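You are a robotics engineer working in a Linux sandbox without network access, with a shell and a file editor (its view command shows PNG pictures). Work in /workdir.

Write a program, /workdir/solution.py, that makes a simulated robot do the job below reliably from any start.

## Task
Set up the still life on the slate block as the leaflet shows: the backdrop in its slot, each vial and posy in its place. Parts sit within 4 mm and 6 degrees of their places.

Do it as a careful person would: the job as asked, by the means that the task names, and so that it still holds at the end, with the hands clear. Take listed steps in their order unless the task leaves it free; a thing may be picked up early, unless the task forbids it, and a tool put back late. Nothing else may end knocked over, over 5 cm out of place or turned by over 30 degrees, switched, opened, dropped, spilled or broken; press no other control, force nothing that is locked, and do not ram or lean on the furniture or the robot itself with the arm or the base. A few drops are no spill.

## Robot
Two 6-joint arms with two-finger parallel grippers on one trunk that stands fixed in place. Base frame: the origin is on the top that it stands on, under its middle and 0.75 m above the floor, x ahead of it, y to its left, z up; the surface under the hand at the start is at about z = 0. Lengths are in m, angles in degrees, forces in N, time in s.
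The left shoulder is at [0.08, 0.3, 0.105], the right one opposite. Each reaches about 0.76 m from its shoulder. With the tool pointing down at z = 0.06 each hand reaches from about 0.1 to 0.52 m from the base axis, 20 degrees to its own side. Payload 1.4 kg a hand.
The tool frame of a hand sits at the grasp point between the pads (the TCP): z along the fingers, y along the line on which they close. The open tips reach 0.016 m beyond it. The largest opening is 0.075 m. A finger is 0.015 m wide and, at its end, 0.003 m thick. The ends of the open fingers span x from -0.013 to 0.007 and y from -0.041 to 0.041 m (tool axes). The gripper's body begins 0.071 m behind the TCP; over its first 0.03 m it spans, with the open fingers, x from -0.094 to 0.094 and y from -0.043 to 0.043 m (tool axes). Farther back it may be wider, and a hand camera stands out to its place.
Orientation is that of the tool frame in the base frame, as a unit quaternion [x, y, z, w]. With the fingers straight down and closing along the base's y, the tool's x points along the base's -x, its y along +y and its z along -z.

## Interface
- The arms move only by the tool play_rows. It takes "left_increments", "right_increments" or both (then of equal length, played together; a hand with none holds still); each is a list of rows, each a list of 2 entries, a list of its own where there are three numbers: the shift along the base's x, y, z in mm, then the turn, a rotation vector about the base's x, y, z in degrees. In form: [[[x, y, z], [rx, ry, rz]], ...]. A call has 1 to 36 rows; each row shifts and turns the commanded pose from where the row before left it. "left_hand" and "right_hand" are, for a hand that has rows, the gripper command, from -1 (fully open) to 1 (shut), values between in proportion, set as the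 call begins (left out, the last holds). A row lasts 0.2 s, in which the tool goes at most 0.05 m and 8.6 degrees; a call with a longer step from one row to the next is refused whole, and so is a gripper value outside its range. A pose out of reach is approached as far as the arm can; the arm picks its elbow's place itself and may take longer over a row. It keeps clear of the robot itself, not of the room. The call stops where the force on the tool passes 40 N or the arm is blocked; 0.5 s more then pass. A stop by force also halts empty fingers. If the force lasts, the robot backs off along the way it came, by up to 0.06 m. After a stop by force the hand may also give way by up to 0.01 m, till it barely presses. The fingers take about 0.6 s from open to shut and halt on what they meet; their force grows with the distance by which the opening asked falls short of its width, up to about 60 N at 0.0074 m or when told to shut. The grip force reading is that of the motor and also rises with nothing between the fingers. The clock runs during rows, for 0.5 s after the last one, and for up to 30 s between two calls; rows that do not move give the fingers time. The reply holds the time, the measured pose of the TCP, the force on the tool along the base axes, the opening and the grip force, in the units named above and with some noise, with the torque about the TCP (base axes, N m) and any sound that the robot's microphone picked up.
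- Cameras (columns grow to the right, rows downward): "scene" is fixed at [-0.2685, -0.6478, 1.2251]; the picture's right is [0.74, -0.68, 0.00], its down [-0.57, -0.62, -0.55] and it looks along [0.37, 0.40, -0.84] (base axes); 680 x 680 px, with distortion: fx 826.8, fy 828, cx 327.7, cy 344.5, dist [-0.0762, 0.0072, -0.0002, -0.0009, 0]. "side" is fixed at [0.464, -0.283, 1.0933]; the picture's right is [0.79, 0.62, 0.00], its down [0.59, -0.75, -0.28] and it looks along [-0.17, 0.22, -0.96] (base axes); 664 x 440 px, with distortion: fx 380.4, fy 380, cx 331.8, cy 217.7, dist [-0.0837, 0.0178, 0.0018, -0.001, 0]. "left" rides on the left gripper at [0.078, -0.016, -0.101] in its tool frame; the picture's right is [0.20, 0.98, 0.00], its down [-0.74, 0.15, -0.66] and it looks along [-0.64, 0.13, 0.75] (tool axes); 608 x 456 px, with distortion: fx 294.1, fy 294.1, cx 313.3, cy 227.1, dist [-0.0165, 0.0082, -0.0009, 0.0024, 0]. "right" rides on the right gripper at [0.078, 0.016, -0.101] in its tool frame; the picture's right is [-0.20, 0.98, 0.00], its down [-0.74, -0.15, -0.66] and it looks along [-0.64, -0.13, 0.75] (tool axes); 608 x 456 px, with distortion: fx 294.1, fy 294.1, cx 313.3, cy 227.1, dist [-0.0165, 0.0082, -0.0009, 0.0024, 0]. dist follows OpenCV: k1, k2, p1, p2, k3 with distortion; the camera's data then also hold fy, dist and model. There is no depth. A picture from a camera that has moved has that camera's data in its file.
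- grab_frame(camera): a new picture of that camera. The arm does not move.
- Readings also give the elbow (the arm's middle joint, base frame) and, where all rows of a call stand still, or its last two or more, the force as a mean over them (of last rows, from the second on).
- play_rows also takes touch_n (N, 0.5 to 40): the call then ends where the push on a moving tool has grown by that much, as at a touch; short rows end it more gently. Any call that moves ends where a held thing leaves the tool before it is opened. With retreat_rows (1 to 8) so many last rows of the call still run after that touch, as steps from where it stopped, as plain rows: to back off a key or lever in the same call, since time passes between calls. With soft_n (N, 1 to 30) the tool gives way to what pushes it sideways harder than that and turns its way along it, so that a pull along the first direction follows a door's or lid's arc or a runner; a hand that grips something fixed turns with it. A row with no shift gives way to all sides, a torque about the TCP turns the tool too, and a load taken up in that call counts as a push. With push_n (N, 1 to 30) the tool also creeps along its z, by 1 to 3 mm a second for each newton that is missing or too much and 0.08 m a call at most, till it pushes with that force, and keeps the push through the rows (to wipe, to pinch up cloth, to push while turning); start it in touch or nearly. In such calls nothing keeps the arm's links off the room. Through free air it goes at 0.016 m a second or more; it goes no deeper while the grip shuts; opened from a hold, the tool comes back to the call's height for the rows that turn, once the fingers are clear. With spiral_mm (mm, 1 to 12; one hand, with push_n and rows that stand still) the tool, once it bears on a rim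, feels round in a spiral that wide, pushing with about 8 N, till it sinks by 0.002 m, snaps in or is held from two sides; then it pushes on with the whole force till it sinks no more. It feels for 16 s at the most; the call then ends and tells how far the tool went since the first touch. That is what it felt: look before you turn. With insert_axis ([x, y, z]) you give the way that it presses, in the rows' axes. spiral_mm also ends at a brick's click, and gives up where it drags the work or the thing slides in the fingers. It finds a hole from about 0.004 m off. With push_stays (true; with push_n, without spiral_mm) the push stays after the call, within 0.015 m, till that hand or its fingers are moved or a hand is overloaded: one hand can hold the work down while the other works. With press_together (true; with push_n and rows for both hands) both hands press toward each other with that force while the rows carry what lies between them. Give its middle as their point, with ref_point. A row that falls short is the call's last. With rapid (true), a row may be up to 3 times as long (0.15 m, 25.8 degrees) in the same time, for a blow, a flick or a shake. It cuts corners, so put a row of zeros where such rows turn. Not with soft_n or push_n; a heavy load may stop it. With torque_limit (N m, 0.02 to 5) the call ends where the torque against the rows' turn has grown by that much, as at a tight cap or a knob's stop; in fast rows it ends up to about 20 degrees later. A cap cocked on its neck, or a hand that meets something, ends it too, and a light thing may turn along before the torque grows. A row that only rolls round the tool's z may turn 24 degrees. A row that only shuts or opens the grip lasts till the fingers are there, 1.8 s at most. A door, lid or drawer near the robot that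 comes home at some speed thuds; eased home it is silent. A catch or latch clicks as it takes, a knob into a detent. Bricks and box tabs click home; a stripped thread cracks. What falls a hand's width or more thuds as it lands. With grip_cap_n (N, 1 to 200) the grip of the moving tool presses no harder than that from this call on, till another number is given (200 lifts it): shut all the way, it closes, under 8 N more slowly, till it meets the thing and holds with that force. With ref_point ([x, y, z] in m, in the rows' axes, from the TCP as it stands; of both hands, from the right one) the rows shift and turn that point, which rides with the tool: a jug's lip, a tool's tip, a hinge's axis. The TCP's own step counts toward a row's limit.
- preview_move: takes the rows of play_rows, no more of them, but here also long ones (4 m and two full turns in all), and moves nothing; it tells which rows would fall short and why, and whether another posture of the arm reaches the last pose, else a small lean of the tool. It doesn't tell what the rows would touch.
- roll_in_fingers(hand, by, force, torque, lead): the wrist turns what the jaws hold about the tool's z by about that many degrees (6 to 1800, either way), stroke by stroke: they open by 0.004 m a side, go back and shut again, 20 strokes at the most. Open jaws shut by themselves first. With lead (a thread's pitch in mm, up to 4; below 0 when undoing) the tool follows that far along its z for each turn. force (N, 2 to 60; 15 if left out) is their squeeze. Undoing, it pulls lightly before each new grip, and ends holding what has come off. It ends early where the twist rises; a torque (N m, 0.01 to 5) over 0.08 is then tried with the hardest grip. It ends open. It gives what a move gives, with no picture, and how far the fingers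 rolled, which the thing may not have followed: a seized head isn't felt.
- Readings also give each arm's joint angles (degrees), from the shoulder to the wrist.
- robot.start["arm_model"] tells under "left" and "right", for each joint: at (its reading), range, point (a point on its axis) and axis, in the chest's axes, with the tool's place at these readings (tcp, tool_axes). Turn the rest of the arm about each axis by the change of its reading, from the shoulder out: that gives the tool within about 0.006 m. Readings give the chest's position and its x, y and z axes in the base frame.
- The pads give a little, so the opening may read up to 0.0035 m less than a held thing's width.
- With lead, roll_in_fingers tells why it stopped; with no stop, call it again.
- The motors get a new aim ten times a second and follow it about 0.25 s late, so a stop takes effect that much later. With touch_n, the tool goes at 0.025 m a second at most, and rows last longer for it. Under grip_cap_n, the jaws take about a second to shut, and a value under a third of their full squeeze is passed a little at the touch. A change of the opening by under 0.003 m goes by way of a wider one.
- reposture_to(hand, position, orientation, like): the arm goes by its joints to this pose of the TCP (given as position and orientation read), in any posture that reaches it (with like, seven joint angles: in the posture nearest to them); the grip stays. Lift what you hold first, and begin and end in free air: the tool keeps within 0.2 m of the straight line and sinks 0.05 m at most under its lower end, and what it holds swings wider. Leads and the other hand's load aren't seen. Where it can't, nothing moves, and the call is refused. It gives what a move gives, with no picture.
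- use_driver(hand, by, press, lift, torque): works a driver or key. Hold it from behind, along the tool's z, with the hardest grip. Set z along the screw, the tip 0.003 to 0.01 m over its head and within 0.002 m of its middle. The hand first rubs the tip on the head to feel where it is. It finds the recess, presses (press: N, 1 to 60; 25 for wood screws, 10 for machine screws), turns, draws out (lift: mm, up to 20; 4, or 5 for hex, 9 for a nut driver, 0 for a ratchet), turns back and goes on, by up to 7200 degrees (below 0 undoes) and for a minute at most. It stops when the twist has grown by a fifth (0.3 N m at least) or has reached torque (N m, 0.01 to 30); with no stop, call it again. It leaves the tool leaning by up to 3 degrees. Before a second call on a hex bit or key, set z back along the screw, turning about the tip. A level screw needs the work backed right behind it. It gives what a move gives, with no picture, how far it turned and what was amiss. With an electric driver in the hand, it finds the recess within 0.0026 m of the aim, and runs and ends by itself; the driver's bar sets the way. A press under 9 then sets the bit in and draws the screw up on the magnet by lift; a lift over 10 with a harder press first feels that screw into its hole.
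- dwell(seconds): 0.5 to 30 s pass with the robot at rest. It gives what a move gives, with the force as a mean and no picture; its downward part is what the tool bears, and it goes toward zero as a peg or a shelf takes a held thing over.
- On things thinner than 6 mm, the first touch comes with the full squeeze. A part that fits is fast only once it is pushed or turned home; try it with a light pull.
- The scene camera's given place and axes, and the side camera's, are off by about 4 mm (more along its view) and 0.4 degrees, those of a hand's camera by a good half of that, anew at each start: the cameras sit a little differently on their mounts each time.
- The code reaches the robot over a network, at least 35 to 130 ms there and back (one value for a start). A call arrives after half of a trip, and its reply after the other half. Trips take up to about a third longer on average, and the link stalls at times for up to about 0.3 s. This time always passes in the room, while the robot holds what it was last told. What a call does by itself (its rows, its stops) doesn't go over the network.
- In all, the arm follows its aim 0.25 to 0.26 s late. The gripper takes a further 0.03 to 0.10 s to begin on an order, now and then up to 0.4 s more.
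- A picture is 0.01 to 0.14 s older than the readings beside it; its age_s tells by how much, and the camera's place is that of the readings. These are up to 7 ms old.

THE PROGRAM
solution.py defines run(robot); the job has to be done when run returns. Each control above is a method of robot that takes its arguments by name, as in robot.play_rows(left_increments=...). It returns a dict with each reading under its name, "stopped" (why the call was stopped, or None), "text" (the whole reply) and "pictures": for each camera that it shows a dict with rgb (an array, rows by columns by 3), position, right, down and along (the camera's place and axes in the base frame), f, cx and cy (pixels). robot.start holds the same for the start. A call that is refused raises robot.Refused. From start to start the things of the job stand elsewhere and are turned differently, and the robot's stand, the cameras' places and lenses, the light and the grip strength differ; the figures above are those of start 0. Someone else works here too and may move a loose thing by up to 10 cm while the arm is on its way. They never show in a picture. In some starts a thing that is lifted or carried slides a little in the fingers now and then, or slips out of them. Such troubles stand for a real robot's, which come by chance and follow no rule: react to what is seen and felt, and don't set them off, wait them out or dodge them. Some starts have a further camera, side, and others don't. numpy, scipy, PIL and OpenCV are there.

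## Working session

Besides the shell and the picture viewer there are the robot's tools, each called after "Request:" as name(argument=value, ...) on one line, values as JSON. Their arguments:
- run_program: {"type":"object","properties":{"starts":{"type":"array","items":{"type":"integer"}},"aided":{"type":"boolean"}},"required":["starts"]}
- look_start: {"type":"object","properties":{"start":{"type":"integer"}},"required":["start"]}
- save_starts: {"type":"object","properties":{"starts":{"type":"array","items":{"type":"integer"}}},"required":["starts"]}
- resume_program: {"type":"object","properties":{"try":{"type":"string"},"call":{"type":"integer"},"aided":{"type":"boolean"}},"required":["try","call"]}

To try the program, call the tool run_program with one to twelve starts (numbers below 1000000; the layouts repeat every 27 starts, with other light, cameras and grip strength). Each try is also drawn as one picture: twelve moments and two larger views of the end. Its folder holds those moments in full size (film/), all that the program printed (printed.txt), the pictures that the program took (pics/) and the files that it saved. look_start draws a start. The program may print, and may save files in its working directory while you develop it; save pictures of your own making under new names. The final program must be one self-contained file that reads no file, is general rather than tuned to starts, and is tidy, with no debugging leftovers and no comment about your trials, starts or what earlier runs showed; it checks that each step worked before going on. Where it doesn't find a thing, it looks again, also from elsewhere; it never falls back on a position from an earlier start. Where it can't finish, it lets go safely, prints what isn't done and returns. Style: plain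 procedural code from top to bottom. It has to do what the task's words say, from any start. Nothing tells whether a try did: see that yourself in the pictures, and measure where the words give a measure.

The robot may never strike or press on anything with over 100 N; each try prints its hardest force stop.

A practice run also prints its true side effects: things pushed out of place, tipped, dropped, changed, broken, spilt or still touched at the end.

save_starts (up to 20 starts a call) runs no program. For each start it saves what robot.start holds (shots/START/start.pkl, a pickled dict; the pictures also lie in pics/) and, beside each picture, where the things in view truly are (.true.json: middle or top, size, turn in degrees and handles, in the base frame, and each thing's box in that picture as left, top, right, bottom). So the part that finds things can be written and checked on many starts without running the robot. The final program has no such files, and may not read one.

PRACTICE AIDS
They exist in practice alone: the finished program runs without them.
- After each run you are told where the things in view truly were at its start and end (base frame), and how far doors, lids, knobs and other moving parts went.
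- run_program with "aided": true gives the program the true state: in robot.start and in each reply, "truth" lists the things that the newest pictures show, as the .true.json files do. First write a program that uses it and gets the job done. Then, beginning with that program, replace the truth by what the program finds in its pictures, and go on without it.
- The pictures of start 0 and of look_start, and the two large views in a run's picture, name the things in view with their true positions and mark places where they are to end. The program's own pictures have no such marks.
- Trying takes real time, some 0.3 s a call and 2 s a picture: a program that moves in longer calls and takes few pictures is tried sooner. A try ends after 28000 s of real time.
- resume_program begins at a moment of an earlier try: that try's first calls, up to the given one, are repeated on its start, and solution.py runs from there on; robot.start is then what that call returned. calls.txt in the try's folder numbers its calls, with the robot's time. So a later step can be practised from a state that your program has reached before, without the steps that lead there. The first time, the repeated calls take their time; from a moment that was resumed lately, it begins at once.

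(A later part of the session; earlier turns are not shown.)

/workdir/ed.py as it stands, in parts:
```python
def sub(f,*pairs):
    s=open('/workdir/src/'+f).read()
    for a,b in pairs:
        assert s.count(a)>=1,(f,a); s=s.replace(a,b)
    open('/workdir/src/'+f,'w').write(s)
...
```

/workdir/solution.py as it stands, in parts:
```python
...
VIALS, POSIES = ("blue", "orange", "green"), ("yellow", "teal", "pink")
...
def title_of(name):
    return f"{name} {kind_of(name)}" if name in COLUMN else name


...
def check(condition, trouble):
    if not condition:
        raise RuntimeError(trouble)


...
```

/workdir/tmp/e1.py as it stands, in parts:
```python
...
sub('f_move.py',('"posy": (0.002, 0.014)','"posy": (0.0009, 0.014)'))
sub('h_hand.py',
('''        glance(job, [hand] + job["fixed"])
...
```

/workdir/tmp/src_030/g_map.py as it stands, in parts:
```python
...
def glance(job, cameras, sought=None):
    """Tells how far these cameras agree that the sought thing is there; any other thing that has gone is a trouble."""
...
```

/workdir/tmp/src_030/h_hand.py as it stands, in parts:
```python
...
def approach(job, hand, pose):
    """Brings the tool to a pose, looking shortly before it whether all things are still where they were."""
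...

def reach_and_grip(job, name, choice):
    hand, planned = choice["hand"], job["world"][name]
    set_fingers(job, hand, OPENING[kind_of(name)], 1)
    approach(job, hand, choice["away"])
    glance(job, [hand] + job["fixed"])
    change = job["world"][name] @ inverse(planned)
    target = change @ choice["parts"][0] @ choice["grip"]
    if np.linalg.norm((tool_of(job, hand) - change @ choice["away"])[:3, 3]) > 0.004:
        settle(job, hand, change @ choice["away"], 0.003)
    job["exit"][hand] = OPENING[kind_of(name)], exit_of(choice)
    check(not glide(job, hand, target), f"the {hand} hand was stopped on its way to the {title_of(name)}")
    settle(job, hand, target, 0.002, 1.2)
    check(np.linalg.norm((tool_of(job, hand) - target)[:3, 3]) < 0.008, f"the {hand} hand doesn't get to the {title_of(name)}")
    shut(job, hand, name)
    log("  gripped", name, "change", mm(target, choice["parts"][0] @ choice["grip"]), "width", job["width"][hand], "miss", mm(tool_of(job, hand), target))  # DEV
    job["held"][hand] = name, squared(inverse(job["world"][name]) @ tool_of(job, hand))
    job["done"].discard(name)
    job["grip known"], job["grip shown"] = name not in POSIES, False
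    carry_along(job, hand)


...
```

```bash
cd /workdir && cat src/g_map.py
```

```text
from d_see import *
from f_move import *
# ---------------------------------------------------------------- one estimate of arms, cameras and things

# What is unknown of an arm: its joints' offsets, play and sag, its camera's mount and its foot.
ARM_DOUBT = 0.001 * np.array([9, 9, 9, 45, 45, 45, 2, 1, 1, 1, 1, 1.3, 0.01, 1.3, 1, 12, 10, 4, 0.01, 3, 1, 2, 2, 2,
                              2.2, 2.2, 2.2, 3.5, 3.5, 3.5, 6, 4, 4, 8, 12, 7])
MOUNT_PART, STAND_PART = slice(24, 30), slice(30, 36)
FIXED_CAMERA_DOUBT = np.array([0.004, 0.004, 0.007, 0.007, 0.007, 0.007])
HAND_VIEW_DOUBT = np.array([0.0004] * 3 + [0.0015] * 3)
RESTING_DOUBT = {"block": (0.01, 0.01, 1e-5, 1e-5, 1e-5, 0.06), "board": (0.01, 0.01, 0.0005, 0.02, 0.002, 0.08),
                 "vial": (0.01, 0.01, 0.0003, 0.002, 0.002, 1e-5), "lying": (0.001, 0.01, 0.01, 0.06, 0.025, 1e-5)}
# How a part may stand in its opening: in any way, and when it has sunk home.
SEATED_DOUBT = {"board": (0.0015, 0.0005, 0.003, 0.035, 0.03, 0.003), "vial": (0.0005, 0.0005, 0.003, 0.01, 0.01, 1e-5),
                "posy": (0.001, 0.001, 0.0015, 0.03, 0.03, 1e-5)}
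HOME_DOUBT = {"board": (0.0006, 0.0005, 0.0005, 0.035, 0.004, 0.003), "vial": (0.0005, 0.0005, 0.0008, 0.01, 0.01, 1e-5),
              "posy": SEATED_DOUBT["posy"]}
LEAST_COLOUR = {"vial": 0.08, "posy": 0.2}


def new_unknowns(job, doubt):
    doubt, first = np.array(doubt, float), len(job["value"])
    job["value"], job["doubt"] = np.r_[job["value"], 0 * doubt], np.r_[job["doubt"], doubt]
    job["spread"] = block_diag(job["spread"], np.diag(doubt ** 2))
    return first + np.arange(len(doubt))


def expect(job, name, pose, doubt=None, hinge=np.eye(4)):
    """From now on the thing is taken to be near this pose: resting on the table, or within a doubt about a hinge."""
    if doubt is None:
        doubt = RESTING_DOUBT[kind_of(name) if stands(pose) else "lying"]
        hinge = frame(position=POSY_HEAD * UP if name in POSIES else middle_of(name))
    job["world"][name] = pose
    job["spots"][name] = {"pose": pose, "hinge": hinge, "index": new_unknowns(job, doubt)}


def spot_pose(job, spot):
    return spot["pose"] @ spot["hinge"] @ nudge(job["value"][spot["index"]]) @ inverse(spot["hinge"])


def camera_pose(view, values):
    name = view["name"]
    if name not in HANDS:
        return view["read"] @ nudge(values)
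    foot = frame(position=FOOT[name])
    tool = motor_pose(name, view["angles"] + joint_error(name, view["angles"], view["trend"], values))
    mount = view["mount"] @ nudge(values[..., MOUNT_PART] + values[..., len(ARM_DOUBT):])
    return foot @ nudge(values[..., STAND_PART]) @ inverse(foot) @ tool @ mount


def take_view(job, name, picture=None):
    view = make_view(name, picture or job["robot"].grab_frame(camera=name)["pictures"][name])
    view["index"] = job["index"][name]
    view["gripped"] = {part: job["width"][hand] for hand, (part, _) in job["held"].items()}
    view["in hand"], view["seated"] = job["held"].get(name, [None])[0], set(job["done"])
    if name in HANDS:
        view["index"] = np.r_[view["index"], new_unknowns(job, HAND_VIEW_DOUBT)]
        view["angles"], view["trend"] = motor_angles(name, view["read"] @ inverse(MOUNT[name])), job["trend"][name]
        view["mount"] = MOUNT[name]
    values = job["value"][view["index"]]
    view["pose"] = camera_pose(view, values)
    view["slopes"] = six_of(inverse(view["pose"]) @ camera_pose(view, values + 1e-6 * np.eye(len(values)))).T / 1e-6
    mask_robot(view, job["q"], job["width"], MOUNT[name] @ nudge(values[MOUNT_PART]) if name in HANDS else None)
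    for old in job["views"][:-40]:
        del old["rgb"], old["free"]
    job["views"] = job["views"][-40:] + [view]
    return view


def slopes_of(view, spot, seen):
    """How a thing's pose before a camera changes with the unknowns, and which these are."""
    return np.hstack([adjoint(spot["hinge"]), -adjoint(inverse(seen)) @ view["slopes"]]), np.r_[spot["index"], view["index"]]


def blockers_for(job, names):
    return [solid for other, pose in job["world"].items() if other not in (*names, "table", "unseen") for solid in solids(other, pose)]


def lookalikes_of(job, name):
    """What a posy's stem can be mistaken for: the other stems, and the orange vial unless it stands in that."""
    others = [other for other in (*POSIES, "orange") if name in POSIES and other in job["world"]
              and np.linalg.norm((job["world"][other] - job["world"][name])[:3, 3]) > 0.02]
    return [solid for other in others for solid in solids(other, job["world"][other])]


def sight(job, view, name):
    """Looks for a thing where it is expected: 1 if it is there (and noted), -1 if not, 0 if the view can't tell."""
    spot, pose, blockers = job["spots"][name], job["world"][name], blockers_for(job, [name])
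    slopes, index = slopes_of(view, spot, inverse(view["pose"]) @ pose)
    spread = slopes @ job["spread"][np.ix_(index, index)] @ slopes.T + np.diag([0.0005] * 3 + [0.003] * 3) ** 2
    local = apply(inverse(view["pose"]) @ pose, middle_of(name))
    edge_on = name == view["in hand"] == "board"
    if edge_on or local[2] < 0.3 * np.linalg.norm(local) or match([view], name, pose[None], 0.004)[1][0] < 0.1:
        return 0
    starts = [(pose, 6)] + [(pose, 14)] * (name == view["in hand"])
    if np.sqrt(np.trace(spread[:3, :3])) * view["f"][0] / local[2] > 2:
        starts.append((search([view], name, pose[None], 2 * np.linalg.cholesky(spread), gap=0.008)[0], 6))
    fits = [fit(view, name, pose, 4 * spread, blockers, lookalikes_of(job, name), *start) for start in starts]
    found = max(fits, key=lambda result: result["hits"] * result["share"])
    job.setdefault("log", []).append((name, view, found))  # DEV
    if found["visible"] < (15 if name in COLUMN else 25 if found["share"] > 0.75 else 50):
        return int(name in POSIES and colour_shares([view], name, pose, blockers).sum() > 0.5)
    if found["share"] < 0.55:
        return -1 if found["share"] < 0.4 else 0
    seen = inverse(view["pose"]) @ found["pose"]
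    depth = np.r_[local @ seen[:3, :3] * {"vial": 0.03, "posy": 0.15}.get(kind_of(name), 0.003), 0, 0, 0]
    nod = adjoint(frame(position=middle_of(name)))[:, 3:] @ np.cross(unit(local) @ seen[:3, :3], UP) * 0.1 * (name in COLUMN)
    flaws = adjoint(frame(position=middle_of(name))) * ([0.1] * 3 + [8 if name in COLUMN else 1] * 3) * local[2] / view["f"][0]
    noise = np.outer(depth, depth) + np.outer(nod, nod) + flaws @ flaws.T
    weight = found["information"] @ np.linalg.inv(np.eye(6) + noise @ found["information"])
    job["sightings"].append({"view": view, "spot": spot, "seen": seen, "weight": weight, "rest": found["rest"],
                             "hits": found["hits"], "trust": 1.0})
    job["sightings"][-1]["name"] = name  # DEV
    return 1


def adjust(job):
    """Solves for all unknowns so that they best explain all sightings; those that don't agree lose their trust."""
    value = job["value"]
    for round_ in range(3):
        matrix, pull = np.diag(job["doubt"] ** -2), value / job["doubt"] ** 2
        for note in job["sightings"]:
            view, spot = note["view"], note["spot"]
            if "slopes" not in note:
                note["slopes"], note["index"] = slopes_of(view, spot, note["seen"])
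            miss = note["slopes"] @ value[note["index"]]
            if "rgb" in view:
                note["base"] = six_of(inverse(view["pose"] @ note["seen"]) @ spot_pose(job, spot)) + note["rest"] - miss
            miss = miss + note["base"]
            if round_:
                note["trust"] = 1 / (1 + miss @ note["weight"] @ miss / 16)
            weighted = note["trust"] * note["slopes"].T @ note["weight"]
            matrix[np.ix_(note["index"], note["index"])] += weighted @ note["slopes"]
            pull[note["index"]] += weighted @ miss
        value -= np.linalg.solve(matrix, pull)
        for view in job["views"]:
            view["pose"] = camera_pose(view, value[view["index"]])
    job["spread"] = np.linalg.inv(matrix)
    job["world"].update({name: spot_pose(job, spot) for name, spot in job["spots"].items()})
    for hand in HANDS:
        foot = frame(position=FOOT[hand])
        STAND[hand] = foot @ nudge(arm_values(job, hand)[STAND_PART]) @ inverse(foot)
        JOINT_OFFSET[hand] = arm_values(job, hand)[:6]
    take_readings(job, job["reply"])


def within(job, name, doubt):
    """Whether the pictures allow that a thing is within this smaller doubt of where it was expected."""
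    index = job["spots"][name]["index"]
    offset = job["value"][index]
    return offset @ np.linalg.solve(job["spread"][np.ix_(index, index)] + np.diag(doubt) ** 2, offset) < 12


def narrow(job, name, doubt):
    job["doubt"][job["spots"][name]["index"]] = doubt
    adjust(job)


def astray(job, note, name):
    """Whether a sighting disagrees with all else, and by more than a flaw in the picture could cause."""
    view, points = note["view"], outline_points(job, name)
    seen = apply(view["pose"] @ note["seen"] @ inverse(job["world"][name]), points)
    return (note["trust"] < 0.12 and np.median(np.linalg.norm(seen - points, axis=1)) > 0.003
            and np.median(np.linalg.norm(project(view, seen) - project(view, points), axis=1)) > 2)


def look(job, camera):
    """Takes a picture and tells for each thing whether it is where it is expected."""
    view = take_view(job, camera)
    verdicts = {name: sight(job, view, name) for name in job["spots"]}
    if 1 in verdicts.values():
        adjust(job)
    for note in job["sightings"]:
        for name in verdicts:
            if note["view"] is view and note["spot"] is job["spots"][name] and astray(job, note, name):
                verdicts[name] = -1
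    return verdicts


def glance(job, cameras, sought=None):
    """Tells how far these cameras agree that the sought thing is there; any other thing that has gone is a trouble."""
    verdicts = [look(job, camera) for camera in cameras]
    totals = {name: sum(verdict[name] for verdict in verdicts) for name in job["spots"]}
    missed = [name for name in totals if totals[name] < 0 and name != sought]
    verdicts += [look(job, camera) for camera in job["fixed"] if missed and camera not in cameras]
    gone = [name for name in missed if sum(verdict[name] for verdict in verdicts) < 0]
    for name in gone:
        del job["spots"][name]
    check(not gone, "no longer seen where it was: " + ", ".join(map(title_of, gone)))
    return totals.get(sought)


def try_pose(job, name, views, pose, doubt=None):
    """How well the views bear out a thing in a pose (0 if too few do, -1 if they don't), and the job as it would then stand."""
    trial = dict(job, world=dict(job["world"]), spots=dict(job["spots"]), sightings=[])
    expect(trial, name, pose, doubt)
    if name == "block":
        trial["world"].update({part: place_of(part, pose) for part in job["done"]})
    if name == "board" and doubt is None:
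        trial["world"]["holder"] = holder_of(pose)
    verdicts = [sight(trial, view, name) for view in views]
    if name in COLUMN:
        fitted = {note["view"]["number"]: note["view"]["pose"] @ note["seen"] for note in trial["sightings"]}
        blockers = blockers_for(trial, [name])
        shares = np.concatenate([colour_shares([view], name, fitted.get(view["number"], pose), blockers) for view in views])
        if shares.sum() <= LEAST_COLOUR[kind_of(name)] * len(shares):
            return -1, trial
    votes = list({view["number"] if view["name"] in HANDS else view["name"]: verdict
                  for view, verdict in zip(views, verdicts) if verdict}.values())
    log("    try", name, (pose[:3, 3] * 1000).round(), pose[:3, 2], verdicts)  # DEV
    if not votes or sum(votes) < 0:
        return -1, trial
    job["hunches"][name] = apply(pose, middle_of(name))
    if sum(votes) == 0 or votes.count(1) < (1 if pose is job["world"].get(name) else 2):
        return 0, trial
    hits = sum(note["hits"] for note in trial["sightings"])
    return max(hits, doubt is not None) * votes.count(1) / len(votes), trial


def find(job, name, views, more=()):
    """Searches the views for a thing anywhere on the table or in further poses; the one whose outline fits best counts."""
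    trials = [try_pose(job, name, views, pose, doubt) for pose, doubt in more]
    for pose in itertools.islice(find_anywhere(views, name, job["world"]["table"]), 3):
        trials.append(try_pose(job, name, views, pose))
        merit, best = max(trials, key=lambda trial: trial[0])
        if merit >= 0:
            break
    if merit > 0:
        job.update(best, sightings=job["sightings"] + best["sightings"])
        adjust(job)
    return merit > 0


def viewpoints(job, hand, names, points, near, far):
    """Postures from which a hand's camera sees these points of things: the postures, the eyes and the share in sight."""
    count, middle = 12000, np.mean(points, 0)
    along = unit(RANDOM.normal(size=(count, 3)))
    along[:, 2] = -abs(along[:, 2])
    right = unit(np.cross(RANDOM.normal(size=(count, 3)), along))
    axes = np.stack([right, np.cross(along, right), along], -1)
    cameras = frame(axes @ about(1, RANDOM.uniform(-0.4, 0.4, count)) @ about(0, RANDOM.uniform(-0.45, -0.25, count)),
                    middle - along * RANDOM.uniform(near, far, (count, 1)))
    q, room = joints_for(hand, cameras @ inverse(MOUNT[hand]))
    q, cameras = q[room > 0.06][:1500], cameras[room > 0.06][:1500]
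    if len(q):
        clear = clearance(hand, q, obstacles_for(job, hand, berth=0.06 if job["held"] else 0.035), job["width"][hand]) > 0.03
        q, cameras = q[clear], cameras[clear]
    eyes = cameras[:, :3, 3]
    x, y, z = np.moveaxis((points - eyes[:, None]) @ cameras[:, :3, :3], -1, 0)
    in_picture = (abs(x) < 0.93 * z) & (y > -0.7 * z) & (y < np.maximum(-0.2 * z, abs(x) - 0.45 * z))
    unhidden = in_sight(eyes[:, None], points, blockers_for(job, names) + body_solids(hand, job["q"][OTHER[hand]]))
    return q, eyes, (in_picture & unhidden & stands_out(eyes[:, None], points, lookalikes_of(job, names[0]))).mean(1)


def outline_points(job, name):
    points = np.vstack([stroke_[0] for stroke_ in rough_outline(name)])
    return apply(job["world"][name], points[points[:, 2] < (0.125 if name in POSIES else 1)])


def free_hands(job):
    return [hand for hand in HANDS if hand not in job["held"]]


def doubt_at(job, name, point):
    """The covariance of a point of a thing, in the base's axes; height counts less."""
    spot = job["spots"][name]
    slopes = np.diag([1, 1, 0.5]) @ job["world"][name][:3, :3] @ adjoint(shifted(spot["hinge"], -point))[:3]
    return slopes @ job["spread"][np.ix_(spot["index"], spot["index"])] @ slopes.T


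def view_closely(job, name, doubt):
    """Brings a free hand's camera near a part, to look across the way in which it is in doubt; lists the hand that went."""
    base, points = VIAL_OF.get(name, "block"), outline_points(job, name)
    if name != base and np.linalg.norm(off_place(job, name)) < 0.15:
        points = np.vstack([points, outline_points(job, base)[::3]])
    options = []
    for hand, (near, far) in itertools.product(free_hands(job), ((0.16, 0.38), (0.38, 0.65))):
        q, eyes, share = viewpoints(job, hand, [name, base], points, near, far)
        offsets = eyes - points.mean(0)
        merit = (3 * share - 2 * (unit(offsets) @ doubt * unit(offsets)).sum(1) / np.trace(doubt) - 3 * np.linalg.norm(offsets, axis=1)
                 - (name in COLUMN) * unit(offsets)[:, 2] ** 2 - 0.3 * np.linalg.norm((q - job["q"][hand]) * JOINT_LEVER, axis=1))
        options += [(merit[k] + RANDOM.uniform(0, 0.2), hand, q[k]) for k in np.flatnonzero(share > 0.4)]
    if not options:
        return []
    _, hand, posture = max(options, key=lambda option: option[0])
    return [hand] if try_travel(job, hand, posture) else []


def inspect(job, name, point, wanted):
    """Looks at a part, also from nearer, till a point of it is known to so many metres; above 0 if it is where expected."""
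    middle = apply(job["world"][name], middle_of(name))
    cameras = [camera for camera in free_hands(job) + job["fixed"] + list(job["held"])
               if camera not in HANDS or unit(apply(inverse(tool_of(job, camera) @ MOUNT[camera]), middle))[2] > 0.55]
    verdict = glance(job, cameras, name)
    for _ in range(2 if wanted > 0.0015 else 4):
        doubt = doubt_at(job, name, point)
        log("    inspect", name, verdict, np.sqrt(np.linalg.eigvalsh(doubt)[-1]).round(4))  # DEV
        if verdict < 1 or np.linalg.eigvalsh(doubt)[-1] > wanted ** 2:
            verdict += glance(job, view_closely(job, name, doubt), name)
    return verdict


def off_place(job, name):
    return apply(job["world"][name], middle_of(name)) - apply(place_of(name, job["world"]["block"]), middle_of(name))


def survey(job):
    """Finds the table and all things from high up, looking again from elsewhere for those not seen at first."""
    for camera in job["fixed"]:
        take_view(job, camera, job["robot"].start["pictures"][camera])
    job["world"]["table"] = find_table(job["views"])[0]
    for hand in HANDS:
        check(any(lift_clear(job, hand) for _ in range(3)), f"the {hand} arm can't rise")
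    for hand, inward in zip(HANDS, (-1, 1)):
        set_fingers(job, hand, 0.03, 1)
        sweep = LOOKOUT + inward * np.linspace([1.2, 0, 0, 0, 0, 1.7], [0, 0, 0, 0, 0, 1.7], 13)
        sweep = sweep[np.argmax(wall_gap(job, hand, sweep) > 0.025):]
        for k in (0, len(sweep) // 2, -1):
            try_travel(job, hand, sweep[k])
            for camera in [hand] + job["fixed"] * (k == 0):
                take_view(job, camera)
    job["world"]["unseen"] = np.eye(4)
    for round_ in range(9):
        if find_all(job):
            job["world"]["rest"] = find_rest(job["views"], [job["world"][name] for name in POSIES])
            del job["world"]["unseen"]
            return
        hunches = [point for name, point in job["hunches"].items() if name not in job["spots"]]
        look_around(job, hunches[0] if hunches and round_ % 3 < 2 else None)
    check(False, "not found: " + ", ".join(name for name in THINGS if name not in job["world"]))


def find_all(job):
    views, fixed = job["views"], [view for view in job["views"] if view["name"] not in HANDS]
    job["world"]["table"] = find_table(views)[0]
    if "block" not in job["spots"] and not (find(job, "block", fixed) and anchor(job, views) or find(job, "block", views)):
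        return False
    job["world"]["table"] = find_table(views)[0]
    job["world"]["leaflet"] = next(find_anywhere(views, "leaflet", job["world"]["table"]))
    return all([name in job["spots"] or find(job, name, views) for name in THINGS])


def anchor(job, views):
    for view in views:
        if view["name"] in HANDS and sight(job, view, "block") > 0:
            adjust(job)
    return True


def look_around(job, near=None):
    """More pictures of the table, or of the part of it near a point, with both hands and the fixed cameras."""
    for hand in 2 * free_hands(job):
        if near is None:
            point = FOOT[hand] + RANDOM.uniform((0.1, -0.3, 0), (0.5, 0.3, 0))
        else:
            point = (near + RANDOM.normal(0, 0.05, 3)) * [1, 1, 0]
        q, eyes, share = viewpoints(job, hand, THINGS, point[None] + 0.04 * UP, 0.3, 0.6)
        if len(q) and try_travel(job, hand, q[np.argmax(share + unit(eyes - point)[:, 2])]):
            look(job, hand)
    for camera in job["fixed"]:
        look(job, camera)


def calibrate(job):
    """Views the block and the board from very different postures, which shows how each arm is off."""
    for hand in HANDS:
        used = [job["q"][hand]]
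        for name in ("block", "board", "block", "block", "orange", "block", "teal", "block", "block"):
            for near, far in ((0.2, 0.33), (0.3, 0.5)):
                q, _, share = viewpoints(job, hand, [name], outline_points(job, name), near + 0.06 * (name == "board"), far)
                q = q[share > 0.65]
                if len(q) > 15:
                    apart = np.linalg.norm((q[:, None] - np.array(used)) * [1, 1, 1, 1, 1, 0.6], axis=2)
                    used.append(q[np.argmax(apart.min(1) - 0.25 * apart[:, -1])])
                    try_travel(job, hand, used[-1])
                    if -1 in look(job, hand).values():
                        glance(job, job["fixed"] + [hand])
                    break
        park(job, hand)
    job["sightings"] = []
    expect(job, "block", job["world"]["block"], [1e-5] * 6)
    for view in job["views"]:
        for name in THINGS:
            sight(job, view, name)
    adjust(job)
    for name in ("table", "leaflet", "rest"):
        job["world"][name] = search(job["views"], name, job["world"][name][None], np.diag([0.02, 0.02, 0, 0, 0, 0.05]))[0]
    job["world"]["holder"] = holder_of(job["world"]["board"])
    job["calibrated"] = True
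    save(job, "cal")  # DEV


def begin(robot):
    job = {"robot": robot, "fixed": [name for name in robot.start["pictures"] if name not in HANDS],
           "value": np.zeros(0), "doubt": np.zeros(0), "spread": np.zeros((0, 0)), "index": {},
           "views": [], "sightings": [], "spots": {}, "world": {}, "held": {}, "exit": {}, "done": set(), "mishaps": 0,
           "straightened": dict.fromkeys(THINGS, 0), "hunches": {}, "unconfirmed": set(), "calibrated": False,
           "grip known": False, "grip shown": False, "adrift": set(), "read": {}, "q": {}, "width": {},
           "trend": {hand: np.zeros(6) for hand in HANDS}, "droop": {hand: np.zeros(6) for hand in HANDS}}
    for hand in HANDS:
        STAND[hand], JOINT_OFFSET[hand] = np.eye(4), np.zeros(6)
        job["index"][hand] = new_unknowns(job, ARM_DOUBT)
    for camera in job["fixed"]:
        job["index"][camera] = new_unknowns(job, FIXED_CAMERA_DOUBT)
    take_readings(job, robot.start)
    job["aim"] = dict(job["read"])
    return job
```

```bash
cd /workdir && cat src/i_run.py && cat src/f_move.py
```

```text
from h_hand import *
# ---------------------------------------------------------------- the job

STEPS = (("board",), VIALS, POSIES)
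MOST_STRAIGHTENINGS, MOST_MISHAPS, MOST_ROUNDS = 7, 10, 90


def lost_things(job):
    known = {*job["spots"], *job["done"], *(name for name, _ in job["held"].values())}
    return [name for name in THINGS if name not in known]


def find_lost(job, views):
    """Searches these views for what has been moved or has fallen; tells whether everything is known again."""
    table, rest = job["world"]["table"], solids("rest", job["world"]["rest"])
    for name in lost_things(job):
        if name == "block":
            more = [(job["world"][name], None), (find_near(views, name, job["world"][name])[0], None)]
        else:
            more = [(place_of(name, job["world"]["block"]), SEATED_DOUBT[kind_of(name)])]
        if name in COLUMN:
            more += [(pose, None) for pose in find_fallen(views, name, table)
                     if name in VIALS or in_sight(pose[:3, 3], apply(pose, POSY_HEAD * UP), rest)]
        if find(job, name, views, more):
            log("FOUND", name, job["world"][name][:3, 3] * 1000, job["world"][name][:3, 2], "true err", true_error(job, name))  # DEV
            if name == "block":
                job["world"].update({part: place_of(part, job["world"][name]) for part in job["done"]})
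            elif np.linalg.norm(off_place(job, name)) < 0.015:
                del job["spots"][name]
                job["done"].add(name)
            job["unconfirmed"].add(name)
    return not lost_things(job)


def follow_bystanders(job):
    """Notes where the leaflet and the stem rest are now, should the newest pictures show them moved."""
    views = list({view["name"]: view for view in job["views"]}.values())
    for name in ("leaflet", "rest"):
        (old_score,), (in_view,) = match(views, name, job["world"][name][None], 0.008)
        if in_view > 0.8 and old_score < 0.1:
            pose, score = find_near(views, name, job["world"][name])
            log("  BYSTANDER", name, round(score, 2), round(old_score, 2), mm(pose, job["world"][name])[[0, 1, 5]])  # DEV
            if score > old_score + 0.25:
                job["world"][name] = pose


def look_for_lost(job):
    cameras = job["fixed"] + list(HANDS)
    if lost_things(job):
        glance(job, cameras)
    return find_lost(job, job["views"][-len(cameras):])


def hunt(job):
    """Looks from other sides: where a lost thing was, where it seems to be now, and all over the table."""
    first, name = job["views"][-1]["number"], lost_things(job)[0]
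    job["world"]["unseen"] = frame(position=-0.14 * UP * (name in COLUMN))
    try:
        for near in [job["world"][name][:3, 3]] * 2 + [None] * 2:
            look_around(job, job["hunches"].pop(lost_things(job)[0], near))
            if find_lost(job, [view for view in job["views"] if view["number"] > first]):
                break
    finally:
        del job["world"]["unseen"]


def back_off(job, hand):
    """Lifts a held part clear, or takes an empty hand away from what it was at and parks it."""
    if hand in job["held"]:
        name, grip = job["held"][hand]
        for _ in range(4):
            gap = clearance(hand, job["q"][hand], obstacles_for(job, hand, [name]), job["width"][hand], load_of(name, grip))[0]
            if gap < 0 and joints_for(hand, shifted(tool_of(job, hand), 0.025 * UP))[1] > -0.02:
                rise(job, hand, 0.025)
        return
    if hand in job["exit"]:
        width, leave = job["exit"].pop(hand)
        set_fingers(job, hand, width)
        q, room = joints_for(hand, tool_of(job, hand) @ leave)
        if room > -0.05 and clearance(hand, q, obstacles_for(job, hand, lost_things(job)), width)[0] > -0.003:
            glide(job, hand, tool_of(job, hand) @ leave)
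    park(job, hand)


def drop_lost_holds(job):
    job["held"] = {hand: hold for hand, hold in job["held"].items() if holding(job, hand)}


def recover(job):
    """After a trouble: gets the hands clear and finds again, also from elsewhere, what is not where it was."""
    take_readings(job, job["robot"].dwell(seconds=1.5))
    drop_lost_holds(job)
    job["hunches"].clear()
    look_for_lost(job)
    for hand in sorted(HANDS, key=lambda hand: hand in job["exit"]):
        back_off(job, hand)
    if not look_for_lost(job):
        for hand in job["held"]:
            hold_out(job, hand)
        hunt(job)
    check(not lost_things(job), "not found: " + ", ".join(map(title_of, lost_things(job))))
    while job["unconfirmed"]:
        confirm(job, job["unconfirmed"].pop())
    for hand in list(job["held"]):
        show(job, hand)


def crooked_parts(job):
    return [name for name in THINGS
            if name in job["done"] and job["straightened"][name] < MOST_STRAIGHTENINGS and crookedness(job, name) > 1]


def work_on(job):
    """Does the next piece of the job; tells whether nothing is left to do."""
    check(not lost_things(job), "to be found again: " + ", ".join(map(title_of, lost_things(job))))
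    waiting = next(filter(None, ([name for name in names if name not in job["done"]] for names in STEPS)), [])
    if not job["calibrated"]:
        calibrate(job)
    elif job["held"]:
        bring(job, next(iter(job["held"].values()))[0])
    elif crooked_parts(job):
        straighten(job, crooked_parts(job)[0])
    elif waiting:
        follow_bystanders(job)
        bring(job, next_part(parked(job), waiting) if len(waiting) > 1 else waiting[0])
    else:
        for hand in HANDS:
            park(job, hand)
        for name in ("board",) + POSIES:
            review(job, name)
        return not crooked_parts(job)
    if waiting and set(waiting) <= set(VIALS) & job["done"]:
        review(job, "board")
    return False


def put_away(job):
    """Puts down whatever is still held, and parks the hands."""
    drop_lost_holds(job)
    for hand in sorted(HANDS, key=lambda hand: hand in job["exit"]):
        back_off(job, hand)
        if hand in job["held"]:
            lay_aside(job, hand)
            park(job, hand)


def attempt(job, action):
    """Runs an action; gives its result and the trouble that ended it, if any."""
    try:
        return action(job), None
    except Exception as trouble:
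        log("TROUBLE", trouble, [f.name for f in traceback.extract_tb(trouble.__traceback__)][1:-1], "" if isinstance(trouble, RuntimeError) else "BUG " + traceback.format_exc()); save(job, "trouble")  # DEV
        print(trouble)
        return None, trouble


def run(robot):
    robot = Wrap(robot)  # DEV
    job = begin(robot)
    trouble = attempt(job, survey)[1]
    most_done = 0
    for _ in range(MOST_ROUNDS if not lost_things(job) else 0):
        trouble = trouble and attempt(job, recover)[1]
        finished, trouble = (False, trouble) if trouble else attempt(job, work_on)
        job["mishaps"] = 0 if len(job["done"]) > most_done else job["mishaps"] + bool(trouble)
        most_done = max(most_done, len(job["done"]))
        if finished or job["mishaps"] > MOST_MISHAPS:
            break
    for _ in range(3):
        if not attempt(job, put_away)[1]:
            break
    missing = [title_of(name) for name in THINGS[1:] if name not in job["done"] or np.hypot(*off_place(job, name)[:2]) > 0.004]
    print("Not in its place: " + ", ".join(missing) if missing else "The still life is set up.")
    log("END", *[(name, true_offset(name)) for name in THINGS[1:]]); save(job, "end")  # DEV
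from e_plan import *
# ---------------------------------------------------------------- moving

# Per joint: how far friction holds it back, how that and its sag grow with each N m of weight, and its N m a radian.
STICTION = np.radians([0.45, 0.43, 0.3, 0.6, 0.62, 0.63])
STICTION_UNDER_LOAD = np.radians([0, 0.095, 0.105, 0.25, 0.8, 0])
SAG = np.radians([0, 0.023, 0.027, 0.08, 0.55, 0])
MOST_DROOP = np.radians([0.4, 0.6, 0.6, 1.5, 1.5, 1.5])
STIFFNESS = np.array([80, 80, 80, 10, 10, 10.0])
SWAY = np.array([1, 1, -1, 1, 1, 1])
LINK_MASS = ((0, 0, 0, 0), (1.47, 0, 0, 0.13), (0.98, 0.12, 0, 0.054), (0.47, 0.06, 0, 0.054), (0.4, 0, 0, 0), (0.7, 0.075, 0, -0.005))
OUT_OF_REACH = "out of reach"
HELD_WIDTH = {"board": (0.0009, 0.005), "vial": (0.0155, 0.022), "posy": (0.0009, 0.014)}


def check(condition, trouble):
    if not condition:
        raise RuntimeError(trouble)


def weight_torques(hand, q):
    rotations, points, _ = chain(hand, q)
    weights = [(mass, points[k] + rotations[k] @ centre) for k, (mass, *centre) in enumerate(LINK_MASS)]
    moments = np.array([sum(mass * (centre - points[k]) for mass, centre in weights[k:]) for k in range(6)])
    return 9.81 * (np.cross(UP, moments) * [rotations[k][:, JOINT_AXIS[k]] for k in range(6)]).sum(1)


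def joint_error(hand, q, trend, values):
    """How far the joints are from their readings: offset, play after the last motion, sag, and play under the weight."""
    torque = weight_torques(hand, q)
    return values[..., 0:6] + values[..., 6:12] * trend + values[..., 12:18] * torque + values[..., 18:24] * np.tanh(torque / 0.06)


def aim_for(job, hand, q, trend=0):
    """What to ask of the motors for a posture, and how far friction would hold each joint back from it."""
    torque = weight_torques(hand, q)
    return (q - joint_error(hand, q, trend, arm_values(job, hand)) - SAG * torque + job["droop"][hand],
            STICTION + STICTION_UNDER_LOAD * abs(torque))


def motor_angles(hand, pose):
    return joints_for(hand, STAND[hand] @ pose)[0]


def motor_pose(hand, angles):
    return inverse(STAND[hand]) @ tool_pose(hand, angles)


def arm_values(job, hand):
    return job["value"][job["index"][hand]]


def tool_of(job, hand):
    return tool_pose(hand, job["q"][hand])


def take_readings(job, reply):
    job["reply"] = reply
    for hand in HANDS:
        job["read"][hand] = frame(Rotation.from_quat(reply[hand + "_orientation"]).as_matrix(), reply[hand + "_position"])
        angles = motor_angles(hand, job["read"][hand])
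        job["q"][hand] = angles + joint_error(hand, angles, job["trend"][hand], arm_values(job, hand))
        job["width"][hand] = reply[hand + "_width"]


def send(job, hand, aims, **options):
    """Plays the rows that lead the commanded pose through these poses; tells why they were stopped, if so."""
    rows, before = [], job["aim"][hand]
    for aim in aims:
        shift, spin = 1000 * (aim - before)[:3, 3], np.degrees(turn_vector(aim[:3, :3] @ before[:3, :3].T))
        count = int(max(np.linalg.norm(shift) / 48, np.linalg.norm(spin) / 8.4)) + 1
        shift, spin = (shift / count).round(1), (spin / count).round(2)
        rows += [[shift, spin]] * count
        before = frame(turn(np.radians(count * spin)) @ before[:3, :3], before[:3, 3] + 0.001 * count * shift)
    job["aim"][hand] = before
    for chunk in np.array_split(np.array(rows), -(-len(rows) // 36)):
        take_readings(job, job["robot"].play_rows(**{hand + "_increments": chunk.tolist()}, **options))
        if job["reply"]["stopped"] or OUT_OF_REACH in job["reply"]["text"]:
            job["aim"][hand] = job["read"][hand]
            job["adrift"].add(hand)
            return job["reply"]["stopped"] or OUT_OF_REACH
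    return None


def follow(job, hand, postures, **options):
    """Goes through postures, one a row, aiming ahead by what the joints' friction holds back."""
    aims, before, trend = [], job["q"][hand], job["trend"][hand]
    for q in postures:
        trend, before = np.clip(trend + (q - before) / 0.004, -1, 1), q
        angles, stiction = aim_for(job, hand, q, trend)
        aims.append(angles + 0.9 * stiction * trend)
    job["trend"][hand] = trend
    return send(job, hand, motor_pose(hand, aims + [aims[-1], angles]), **options)


def paced(hand, way, step):
    """Postures along a way, about a step of the tool apart, easing in and out."""
    line = np.vstack([between(a, b, 0.003) for a, b in zip(way, way[1:])])
    moves = six_of(inverse(tool_pose(hand, line[:-1])) @ tool_pose(hand, line[1:]))
    length = np.r_[0, np.cumsum(np.max([np.linalg.norm(moves[:, :3], axis=1), 0.33 * np.linalg.norm(moves[:, 3:], axis=1),
                                        0.25 * abs(np.diff(line, axis=0)).max(1)], 0) + 1e-9)]
    count = int(length[-1] / step) + 3
    steps = np.minimum(np.minimum(np.arange(count) + 1.0, count - 0.4 - np.arange(count)), 2.5)
    return np.array([np.interp(np.cumsum(steps) / steps.sum() * length[-1], length, angles) for angles in line.T]).T


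def clear_way(job, hand, goal, berth):
    """Postures, one a row, that bring the arm with its load to a goal, as far from everything as can be found."""
    name, grip = job["held"].get(hand, (None, None))
    ends, bulk = np.array([job["q"][hand], goal]), (job["width"][hand], load_of(name, grip) if name else NO_LOAD)
    spare = clearance(hand, ends, body_solids(hand, job["q"][OTHER[hand]], berth), *bulk).min() - 0.025
    for berth, margin in ((np.clip(berth + spare, 0, berth), 0.028), (0, 0.022), (0, 0.012), (0, 0.012)):
        way = find_way(hand, *ends, obstacles_for(job, hand, [name], berth), *bulk, margin)
        if way is not None:
            break
    check(way is not None, f"the {hand} arm has no clear way")
    return paced(hand, way, 0.03 if name else 0.04)


def travel(job, hand, goal):
    """Brings the arm to a posture; where the robot won't go so near itself, it goes back and farther round."""
    start = job["q"][hand]
    job["droop"][hand] *= abs(goal - start).max() < 0.5
    for berth in (0.035, 0.08):
        stopped = follow(job, hand, clear_way(job, hand, goal, berth))
        carry_along(job, hand)
        if not stopped and hand in job["adrift"]:
            regain_aim(job, hand, goal)
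        if not stopped or abs(job["q"][hand] - goal).max() < 0.06:
            return
        check(stopped == OUT_OF_REACH, f"the {hand} arm was stopped: {stopped}")
        follow(job, hand, clear_way(job, hand, start, 0))
        carry_along(job, hand)
    check(False, f"the {hand} arm can't get past the robot's body")


def regain_aim(job, hand, posture):
    """After a call has ended early the commanded pose is in doubt; swayed free of friction, the arm shows it."""
    job["adrift"].discard(hand)
    settle(job, hand, tool_pose(hand, posture), np.inf)
    job["droop"][hand] = np.zeros(6)
    job["aim"][hand] = motor_pose(hand, aim_for(job, hand, job["q"][hand])[0])


def try_travel(job, hand, goal):
    """Travels where that is only of use, not needed; tells whether it got there."""
    try:
        travel(job, hand, goal)
    except RuntimeError:
        log("no travel", traceback.format_exc()[-200:])  # DEV
        return False
    return True


def blend(a, b, count):
    share = np.arange(1, count + 1)[:, None] / count
    return frame(turn(share * turn_vector(b[:3, :3] @ a[:3, :3].T)) @ a[:3, :3], a[:3, 3] + share * (b - a)[:3, 3])


def glide(job, hand, pose, step=0.008, **options):
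    """Moves the tool straight to a pose."""
    now = tool_of(job, hand)
    move = six_of(inverse(now) @ pose)
    count = int(max(np.linalg.norm(move[:3]), 0.2 * np.linalg.norm(move[3:])) / step) + 1
    stopped = follow(job, hand, joints_for(hand, blend(now, pose, count))[0], **options)
    carry_along(job, hand)
    return stopped


def settle(job, hand, pose, tolerance=0.0015, sway=1.4, point=(0, 0, 0)):
    """Frees the joints from their friction by a fading sway about the pose, until a point of the tool rests there."""
    q = joints_for(hand, pose)[0]
    job["trend"][hand] = np.zeros(6)
    for gain in (0.6, 0.5, 0.4, 0.3):
        angles, stiction = aim_for(job, hand, q)
        sizes = np.arange(sway, 0.3, -0.15)
        sizes = np.r_[np.repeat(sizes * (-1) ** np.arange(len(sizes))[::-1], 2), 0]
        send(job, hand, motor_pose(hand, angles + np.outer(sizes, SWAY * stiction)))
        carry_along(job, hand)
        job["droop"][hand] = np.clip(job["droop"][hand] + gain * (q - job["q"][hand]), -MOST_DROOP, MOST_DROOP)
        tool, sway = tool_of(job, hand), min(sway, 1.2)
        miss = np.r_[(apply(tool, point) - apply(pose, point)) * [1, 1, 0.5], 0.08 * six_of(inverse(pose) @ tool)[3:]]
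        if np.linalg.norm(miss) < tolerance or force_on(job, hand) > 7:
            break


def bear(job, hand, poses, points, forces, sway=0.9):
    """Leads the tool through poses, swaying against the joints' friction, while it presses with forces at points."""
    q = joints_for(hand, poses)[0]
    rotations, origins, _ = chain(hand, q)
    torques = np.stack([(np.cross(rotation[:, :, axis], points - origin) * forces).sum(1)
                        for rotation, origin, axis in zip(rotations, origins, JOINT_AXIS)], 1)
    sizes = sway * np.resize([1, 1, -1, -1], len(q)) * np.minimum(np.arange(len(q))[::-1] / 3, 1)
    job["trend"][hand] = np.zeros(6)
    angles, stiction = aim_for(job, hand, q[-1])
    send(job, hand, motor_pose(hand, angles + q - q[-1] + torques / STIFFNESS + np.outer(sizes, SWAY * stiction)))
    carry_along(job, hand)


def force_on(job, hand):
    return np.linalg.norm(job["reply"][hand + "_contact_force"])


def holding(job, hand):
    least, most = HELD_WIDTH[kind_of(job["held"][hand][0])]
    return least < job["width"][hand] < most


def carry_along(job, hand):
    if hand in job["held"]:
        name, grip = job["held"][hand]
        job["world"][name] = tool_of(job, hand) @ inverse(grip)
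        job["spots"].pop(name, None)
        check(holding(job, hand), f"the {hand} hand has no hold of the {title_of(name)}")


def set_fingers(job, hand, width, rows=2, **options):
    send(job, hand, [job["aim"][hand]] * rows, **{hand + "_hand": float(np.clip(1 - width / 0.0375, -1, 1))}, **options)
    return job["width"][hand]


def park(job, hand):
    if abs(job["q"][hand] - PARKED[hand]).max() > 0.1:
        travel(job, hand, PARKED[hand])


def wall_gap(job, hand, postures):
    return clearance(hand, postures, solids("table", job["world"]["table"])[:2], job["width"][hand])


def lift_clear(job, hand):
    """Raises a hand straight up and off a near wall, leaning it only as the wrist needs, and draws it in; tells whether it got there."""
    way, start = [job["q"][hand]], tool_of(job, hand)
    if wall_gap(job, hand, way[0])[0] < 0.03:
        start = shifted(start, -0.02 * job["world"]["table"][:3, 1])
    leans = turn(np.outer(np.arange(0, 1.2, 0.02), about(2, way[0][0]) @ [0, -1, 0])) @ start[:3, :3]
    for z in np.arange(start[2, 3] + 0.01, 0.32, 0.02):
        q, room = joints_for(hand, frame(leans, np.r_[start[:2, 3], z]))
        if room.max() > 0.02:
            way.append(q[np.argmax(room > 0.02)])
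    return not follow(job, hand, paced(hand, way + [np.r_[way[-1][0], LOOKOUT[1:]]], 0.03))
```

```bash
cd /workdir && cat src/a_kin.py src/b_cam.py && cat build.py && ls && ls runs 2>/dev/null | tail -30
```

```text
import itertools

import cv2
import numpy as np
from scipy.linalg import block_diag
from scipy.spatial.transform import Rotation

# ---------------------------------------------------------------- frames

UP = np.array([0.0, 0.0, 1.0])
RANDOM = np.random.default_rng(0)


def unit(v):
    v = np.asarray(v, float)
    return v / (np.linalg.norm(v, axis=-1, keepdims=True) + 1e-12)


def turn(vector):
    return Rotation.from_rotvec(vector).as_matrix()


def turn_vector(matrix):
    return Rotation.from_matrix(matrix).as_rotvec()


def frame(rotation=np.eye(3), position=(0, 0, 0)):
    rotation, position = np.asarray(rotation, float), np.asarray(position, float)
    out = np.zeros(np.broadcast_shapes(rotation.shape[:-2], position.shape[:-1]) + (4, 4))
    out[..., :3, :3], out[..., :3, 3], out[..., 3, 3] = rotation, position, 1
    return out


def flat_frame(x, y, yaw, z=0.0):
    return frame(about(2, yaw), (x, y, z))


def inverse(pose):
    back = np.swapaxes(pose[..., :3, :3], -1, -2)
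    return frame(back, -(back @ pose[..., :3, 3:])[..., 0])


def apply(pose, points):
    return np.asarray(points, float) @ pose[:3, :3].T + pose[:3, 3]


def shifted(pose, offset):
    return frame(pose[..., :3, :3], pose[..., :3, 3] + offset)


def nudge(six):
    """The pose for a shift and a rotation vector (..., 6)."""
    six = np.asarray(six, float)
    return frame(turn(six[..., 3:]), six[..., :3])


def six_of(pose):
    return np.concatenate([pose[..., :3, 3], turn_vector(pose[..., :3, :3])], -1)


def adjoint(pose):
    """Takes a small shift and turn from the pose's own axes to those that it is given in."""
    rotation = pose[:3, :3]
    return np.block([[rotation, np.cross(pose[:3, 3], rotation.T).T], [np.zeros((3, 3)), rotation]])


def about(axis, angle):
    """Rotation matrices about a coordinate axis, for any array of angles."""
    angle = np.asarray(angle, float)
    i, j = (axis + 1) % 3, (axis + 2) % 3
    out = np.zeros(angle.shape + (3, 3))
    out[..., axis, axis] = 1
    out[..., i, i] = out[..., j, j] = np.cos(angle)
    out[..., j, i] = np.sin(angle)
    out[..., i, j] = -out[..., j, i]
    return out


def yaw_of(vector):
    return np.arctan2(vector[1], vector[0])


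def wrap(angle):
    return (angle + np.pi) % (2 * np.pi) - np.pi


# ---------------------------------------------------------------- arm kinematics

HANDS = ("left", "right")
OTHER = {"left": "right", "right": "left"}
FOOT = {"left": np.array([0.06, 0.3, 0.0]), "right": np.array([0.06, -0.3, 0.0])}
JOINT_AXIS = (2, 1, 1, 1, 2, 0)
LINK = np.array([[0.02, 0, 0.105], [0, 0, 0.264], [0.245, 0, 0.06], [0.074, 0, 0], [0, 0, 0], [0.1663, 0, -0.044]])
TOOL_AXES = np.array([[0, 0, 1.0], [0, 1, 0], [-1, 0, 0]])
JOINT_LOW = np.radians([-146, -88, -88, -88, -84, -118])
JOINT_HIGH = np.radians([146, 118, 85, 88, 84, 118])
JOINT_LEVER = np.array([0.45, 0.45, 0.4, 0.3, 0.25, 0.18])
PARKED = {hand: np.radians([0, -35, 8, 70, 0, 0]) for hand in HANDS}
LOOKOUT = np.radians([0, -25, -5, 80, 0, 0])

# How each arm's foot and joints are off from their readings, as far as the pictures have shown it.
STAND = {hand: np.eye(4) for hand in HANDS}
JOINT_OFFSET = {hand: np.zeros(6) for hand in HANDS}


def chain(hand, q):
    """Each link's rotation and origin, and the tool's pose, for joint angles q (..., 6)."""
    q = np.asarray(q, float)
    rotation, point = STAND[hand][:3, :3], apply(STAND[hand], FOOT[hand]) + np.zeros(q.shape[:-1] + (3,))
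    rotations, points = [], []
    for k in range(6):
        rotation = rotation @ about(JOINT_AXIS[k], q[..., k])
        rotations.append(rotation)
        points.append(point)
        point = point + rotation @ LINK[k]
    return rotations, points, frame(rotation @ TOOL_AXES, point)


def tool_pose(hand, q):
    return chain(hand, q)[2]


def joints_for(hand, pose):
    """Joint angles for tool poses (..., 4, 4) and the room left to the nearest limit (below 0: out of reach)."""
    pose = inverse(STAND[hand]) @ pose
    flange = pose[..., :3, :3] @ TOOL_AXES.T
    wrist = pose[..., :3, 3] - flange @ LINK[5] - FOOT[hand]
    q1 = np.arctan2(wrist[..., 1], wrist[..., 0])
    local = about(2, -q1) @ flange
    pitch = np.arctan2(-local[..., 2, 0], local[..., 0, 0])
    q5 = np.arcsin(np.clip(local[..., 1, 0], -1, 1))
    q6 = np.arctan2(-local[..., 1, 2], local[..., 1, 1])
    out = np.hypot(wrist[..., 0], wrist[..., 1]) - LINK[0, 0] - LINK[3, 0] * np.cos(pitch)
    high = wrist[..., 2] - LINK[0, 2] + LINK[3, 0] * np.sin(pitch)
    upper, fore = LINK[1, 2], np.linalg.norm(LINK[2])
    cosine = (out ** 2 + high ** 2 - upper ** 2 - fore ** 2) / (2 * upper * fore)
    bend = np.arccos(np.clip(cosine, -1, 1))
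    q2 = np.arctan2(out, high) - np.arctan2(fore * np.sin(bend), upper + fore * np.cos(bend))
    q3 = bend - np.arctan2(LINK[2, 0], LINK[2, 2])
    q = np.stack([q1, q2, q3, wrap(pitch - q2 - q3), q5, q6], -1)
    low, high = JOINT_LOW + np.maximum(JOINT_OFFSET[hand], 0), JOINT_HIGH + np.minimum(JOINT_OFFSET[hand], 0)
    room = np.minimum(np.minimum(q - low, high - q).min(-1), (bend - 0.3) / 3)
    return q, room
from a_kin import *
# ---------------------------------------------------------------- cameras

MOUNT = {"left": nudge([0.0782, -0.0162, -0.101, -0.5996, -0.4877, 1.3039]),
         "right": nudge([0.0782, 0.0162, -0.101, -0.515, -0.6322, 1.69])}
VIEW_NUMBERS = itertools.count()


def make_view(name, picture):
    axes = np.array([picture["right"], picture["down"], picture["along"]], float).T
    return {"name": name, "number": next(VIEW_NUMBERS), "rgb": np.array(picture["rgb"], np.uint8),
            "f": np.array([picture["f"], picture.get("fy", picture["f"])], float),
            "c": np.array([picture["cx"], picture["cy"]], float),
            "dist": np.array(picture.get("dist", np.zeros(5)), float),
            "read": frame(turn(turn_vector(axes)), picture["position"]),
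            "pose": frame(turn(turn_vector(axes)), picture["position"])}


def pixels(view, local):
    """Pixels of points given in the camera's frame; far outside the picture for what it cannot see."""
    depth = np.maximum(local[..., 2], 1e-6)
    x, y = np.clip(local[..., 0] / depth, -20, 20), np.clip(local[..., 1] / depth, -20, 20)
    k1, k2, p1, p2, k3 = view["dist"].tolist()
    (fx, fy), (cx, cy) = view["f"].tolist(), view["c"].tolist()
    r2 = np.minimum(x * x + y * y, 2.5)
    gain = 1 + r2 * (k1 + r2 * (k2 + r2 * k3)) + 2 * (p1 * y + p2 * x)
    return np.stack([(x * gain + p2 * r2) * fx + cx, (y * gain + p1 * r2) * fy + cy], -1)


def project(view, points):
    return pixels(view, apply(inverse(view["pose"]), points))


def sample(image, uv):
    """Bilinear samples of an image at pixels (..., 2); zero outside."""
    flat = np.asarray(uv, np.float32).reshape(-1, 2)
    padded = np.zeros((-(-max(len(flat), 1) // 512) * 512, 2), np.float32)
    padded[:len(flat)] = flat
    out = cv2.remap(image, padded.reshape(-1, 512, 2), None, cv2.INTER_LINEAR)
    return out.reshape((-1,) + image.shape[2:])[:len(flat)].reshape(np.shape(uv)[:-1] + image.shape[2:])
import glob,re,sys
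parts=[]
for f in sorted(glob.glob('/workdir/src/[a-z]_*.py')):
    s=re.sub(r'^from [a-z]_\w+ import \*\n','',open(f).read(),flags=re.M)
    if len(sys.argv)==1: s=re.sub(r'^.*# DEV\n','',s,flags=re.M)
    parts.append(s.strip('\n'))
for f in sys.argv[1:]: parts.append(open(f).read())
open('/workdir/solution.py','w').write('\n\n\n'.join(parts)+'\n')
compile(open('/workdir/solution.py').read(),'solution.py','exec')
an.py
build.py
dev.py
ed.py
fake.py
fake2.py
pics
res.py
runs
shots
solution.py
src
start0
tmp
tools.py
026_start458
026_start489
027_start514
027_start542
027_start572
027_start600
027_start629
027_start658
027_start686
027_start714
027_start751
027_start769
030_start102
030_start106
030_start184
030_start238
030_start265
030_start751
030_start96
030_start97
030_start99
032_start238
032_start270000
032_start270056
032_start270084
032_start270140
032_start270224
032_start270336
032_start270420
032_start270532
```

```bash
cd /workdir && cat ed.py | head -30 && python - <<'E'
from ed import *
sub('h_hand.py',('''    approach(job, hand, choice["away"])
    glance(job, [hand] + job["fixed"])
''','''    approach(job, hand, choice["away"])
    verdict = glance(job, [hand] + job["fixed"], name)
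    if name in job["spots"] and verdict < (0 if job["held"] or name in job["doubted"] else 1):
        job["doubted"].add(name)
        count_as_lost(job, name)
'''),
('''def reach_and_grip(job, name, choice):
''','''def count_as_lost(job, name):
    del job["spots"][name]
    check(False, f"the {title_of(name)} isn't seen where it should be")


def reach_and_grip(job, name, choice):
    """Grips a part where it is last seen; one that no camera makes out from close by is first looked for anew."""
'''),
('''        del job["spots"][name]
        check(False, f"the {title_of(name)} isn't seen where it should be")
    if name in VIALS''','''        count_as_lost(job, name)
    if name in VIALS'''))
sub('g_map.py',('''"hunches": {}, "unconfirmed": set(), "calibrated": False,
           "grip known": False,''','''"hunches": {}, "unconfirmed": set(), "doubted": set(),
           "calibrated": False, "grip known": False,'''))
E
python build.py && python tmp/unused.py; grep -n "DEV\|log(\|traceback\|truth" solution.py | head; wc solution.py; awk 'length>140' solution.py | wc -l; diff -r src tmp/src_030 | head -60
```

```text
def sub(f,*pairs):
    s=open('/workdir/src/'+f).read()
    for a,b in pairs:
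        assert s.count(a)>=1,(f,a); s=s.replace(a,b)
    open('/workdir/src/'+f,'w').write(s)
def fn(f,name,text):
    s=open('/workdir/src/'+f).read()+'\n\n'
    i=s.index('\ndef '+name+'(')+1; j=s.index('\n\n\n',i)+3
    s=s[:i]+(text.strip('\n')+'\n\n\n' if text.strip() else '')+s[j:]
    open('/workdir/src/'+f,'w').write(s.rstrip('\n')+'\n')
unused ['run']
dups []
2368 146 3
393:        return np.log(rgb + 12) @ np.array(CONTRASTS[key], np.float32)
776:    tone = np.einsum("nsc,nc->ns", np.log(rgb + 12), weights)
  2368  15426 120903 solution.py
3
diff -r src/g_map.py tmp/src_030/g_map.py
397,398c397,398
<            "straightened": dict.fromkeys(THINGS, 0), "hunches": {}, "unconfirmed": set(), "doubted": set(),
<            "calibrated": False, "grip known": False, "grip shown": False, "adrift": set(), "read": {}, "q": {}, "width": {},
---
>            "straightened": dict.fromkeys(THINGS, 0), "hunches": {}, "unconfirmed": set(), "calibrated": False,
>            "grip known": False, "grip shown": False, "adrift": set(), "read": {}, "q": {}, "width": {},
diff -r src/h_hand.py tmp/src_030/h_hand.py
49,53d48
< def count_as_lost(job, name):
<     del job["spots"][name]
<     check(False, f"the {title_of(name)} isn't seen where it should be")
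< 
< 
55d49
<     """Grips a part where it is last seen; one that no camera makes out from close by is first looked for anew."""
59,62c53
<     verdict = glance(job, [hand] + job["fixed"], name)
<     if name in job["spots"] and verdict < (0 if job["held"] or name in job["doubted"] else 1):
<         job["doubted"].add(name)
<         count_as_lost(job, name)
---
>     glance(job, [hand] + job["fixed"])
194c185,186
<         count_as_lost(job, name)
---
>         del job["spots"][name]
>         check(False, f"the {title_of(name)} isn't seen where it should be")
```

```bash
cd /workdir && rm -rf tmp/src_033 && cp -r src tmp/src_033 && cp solution.py tmp/solution_033.py
```

```text
(no output)
```

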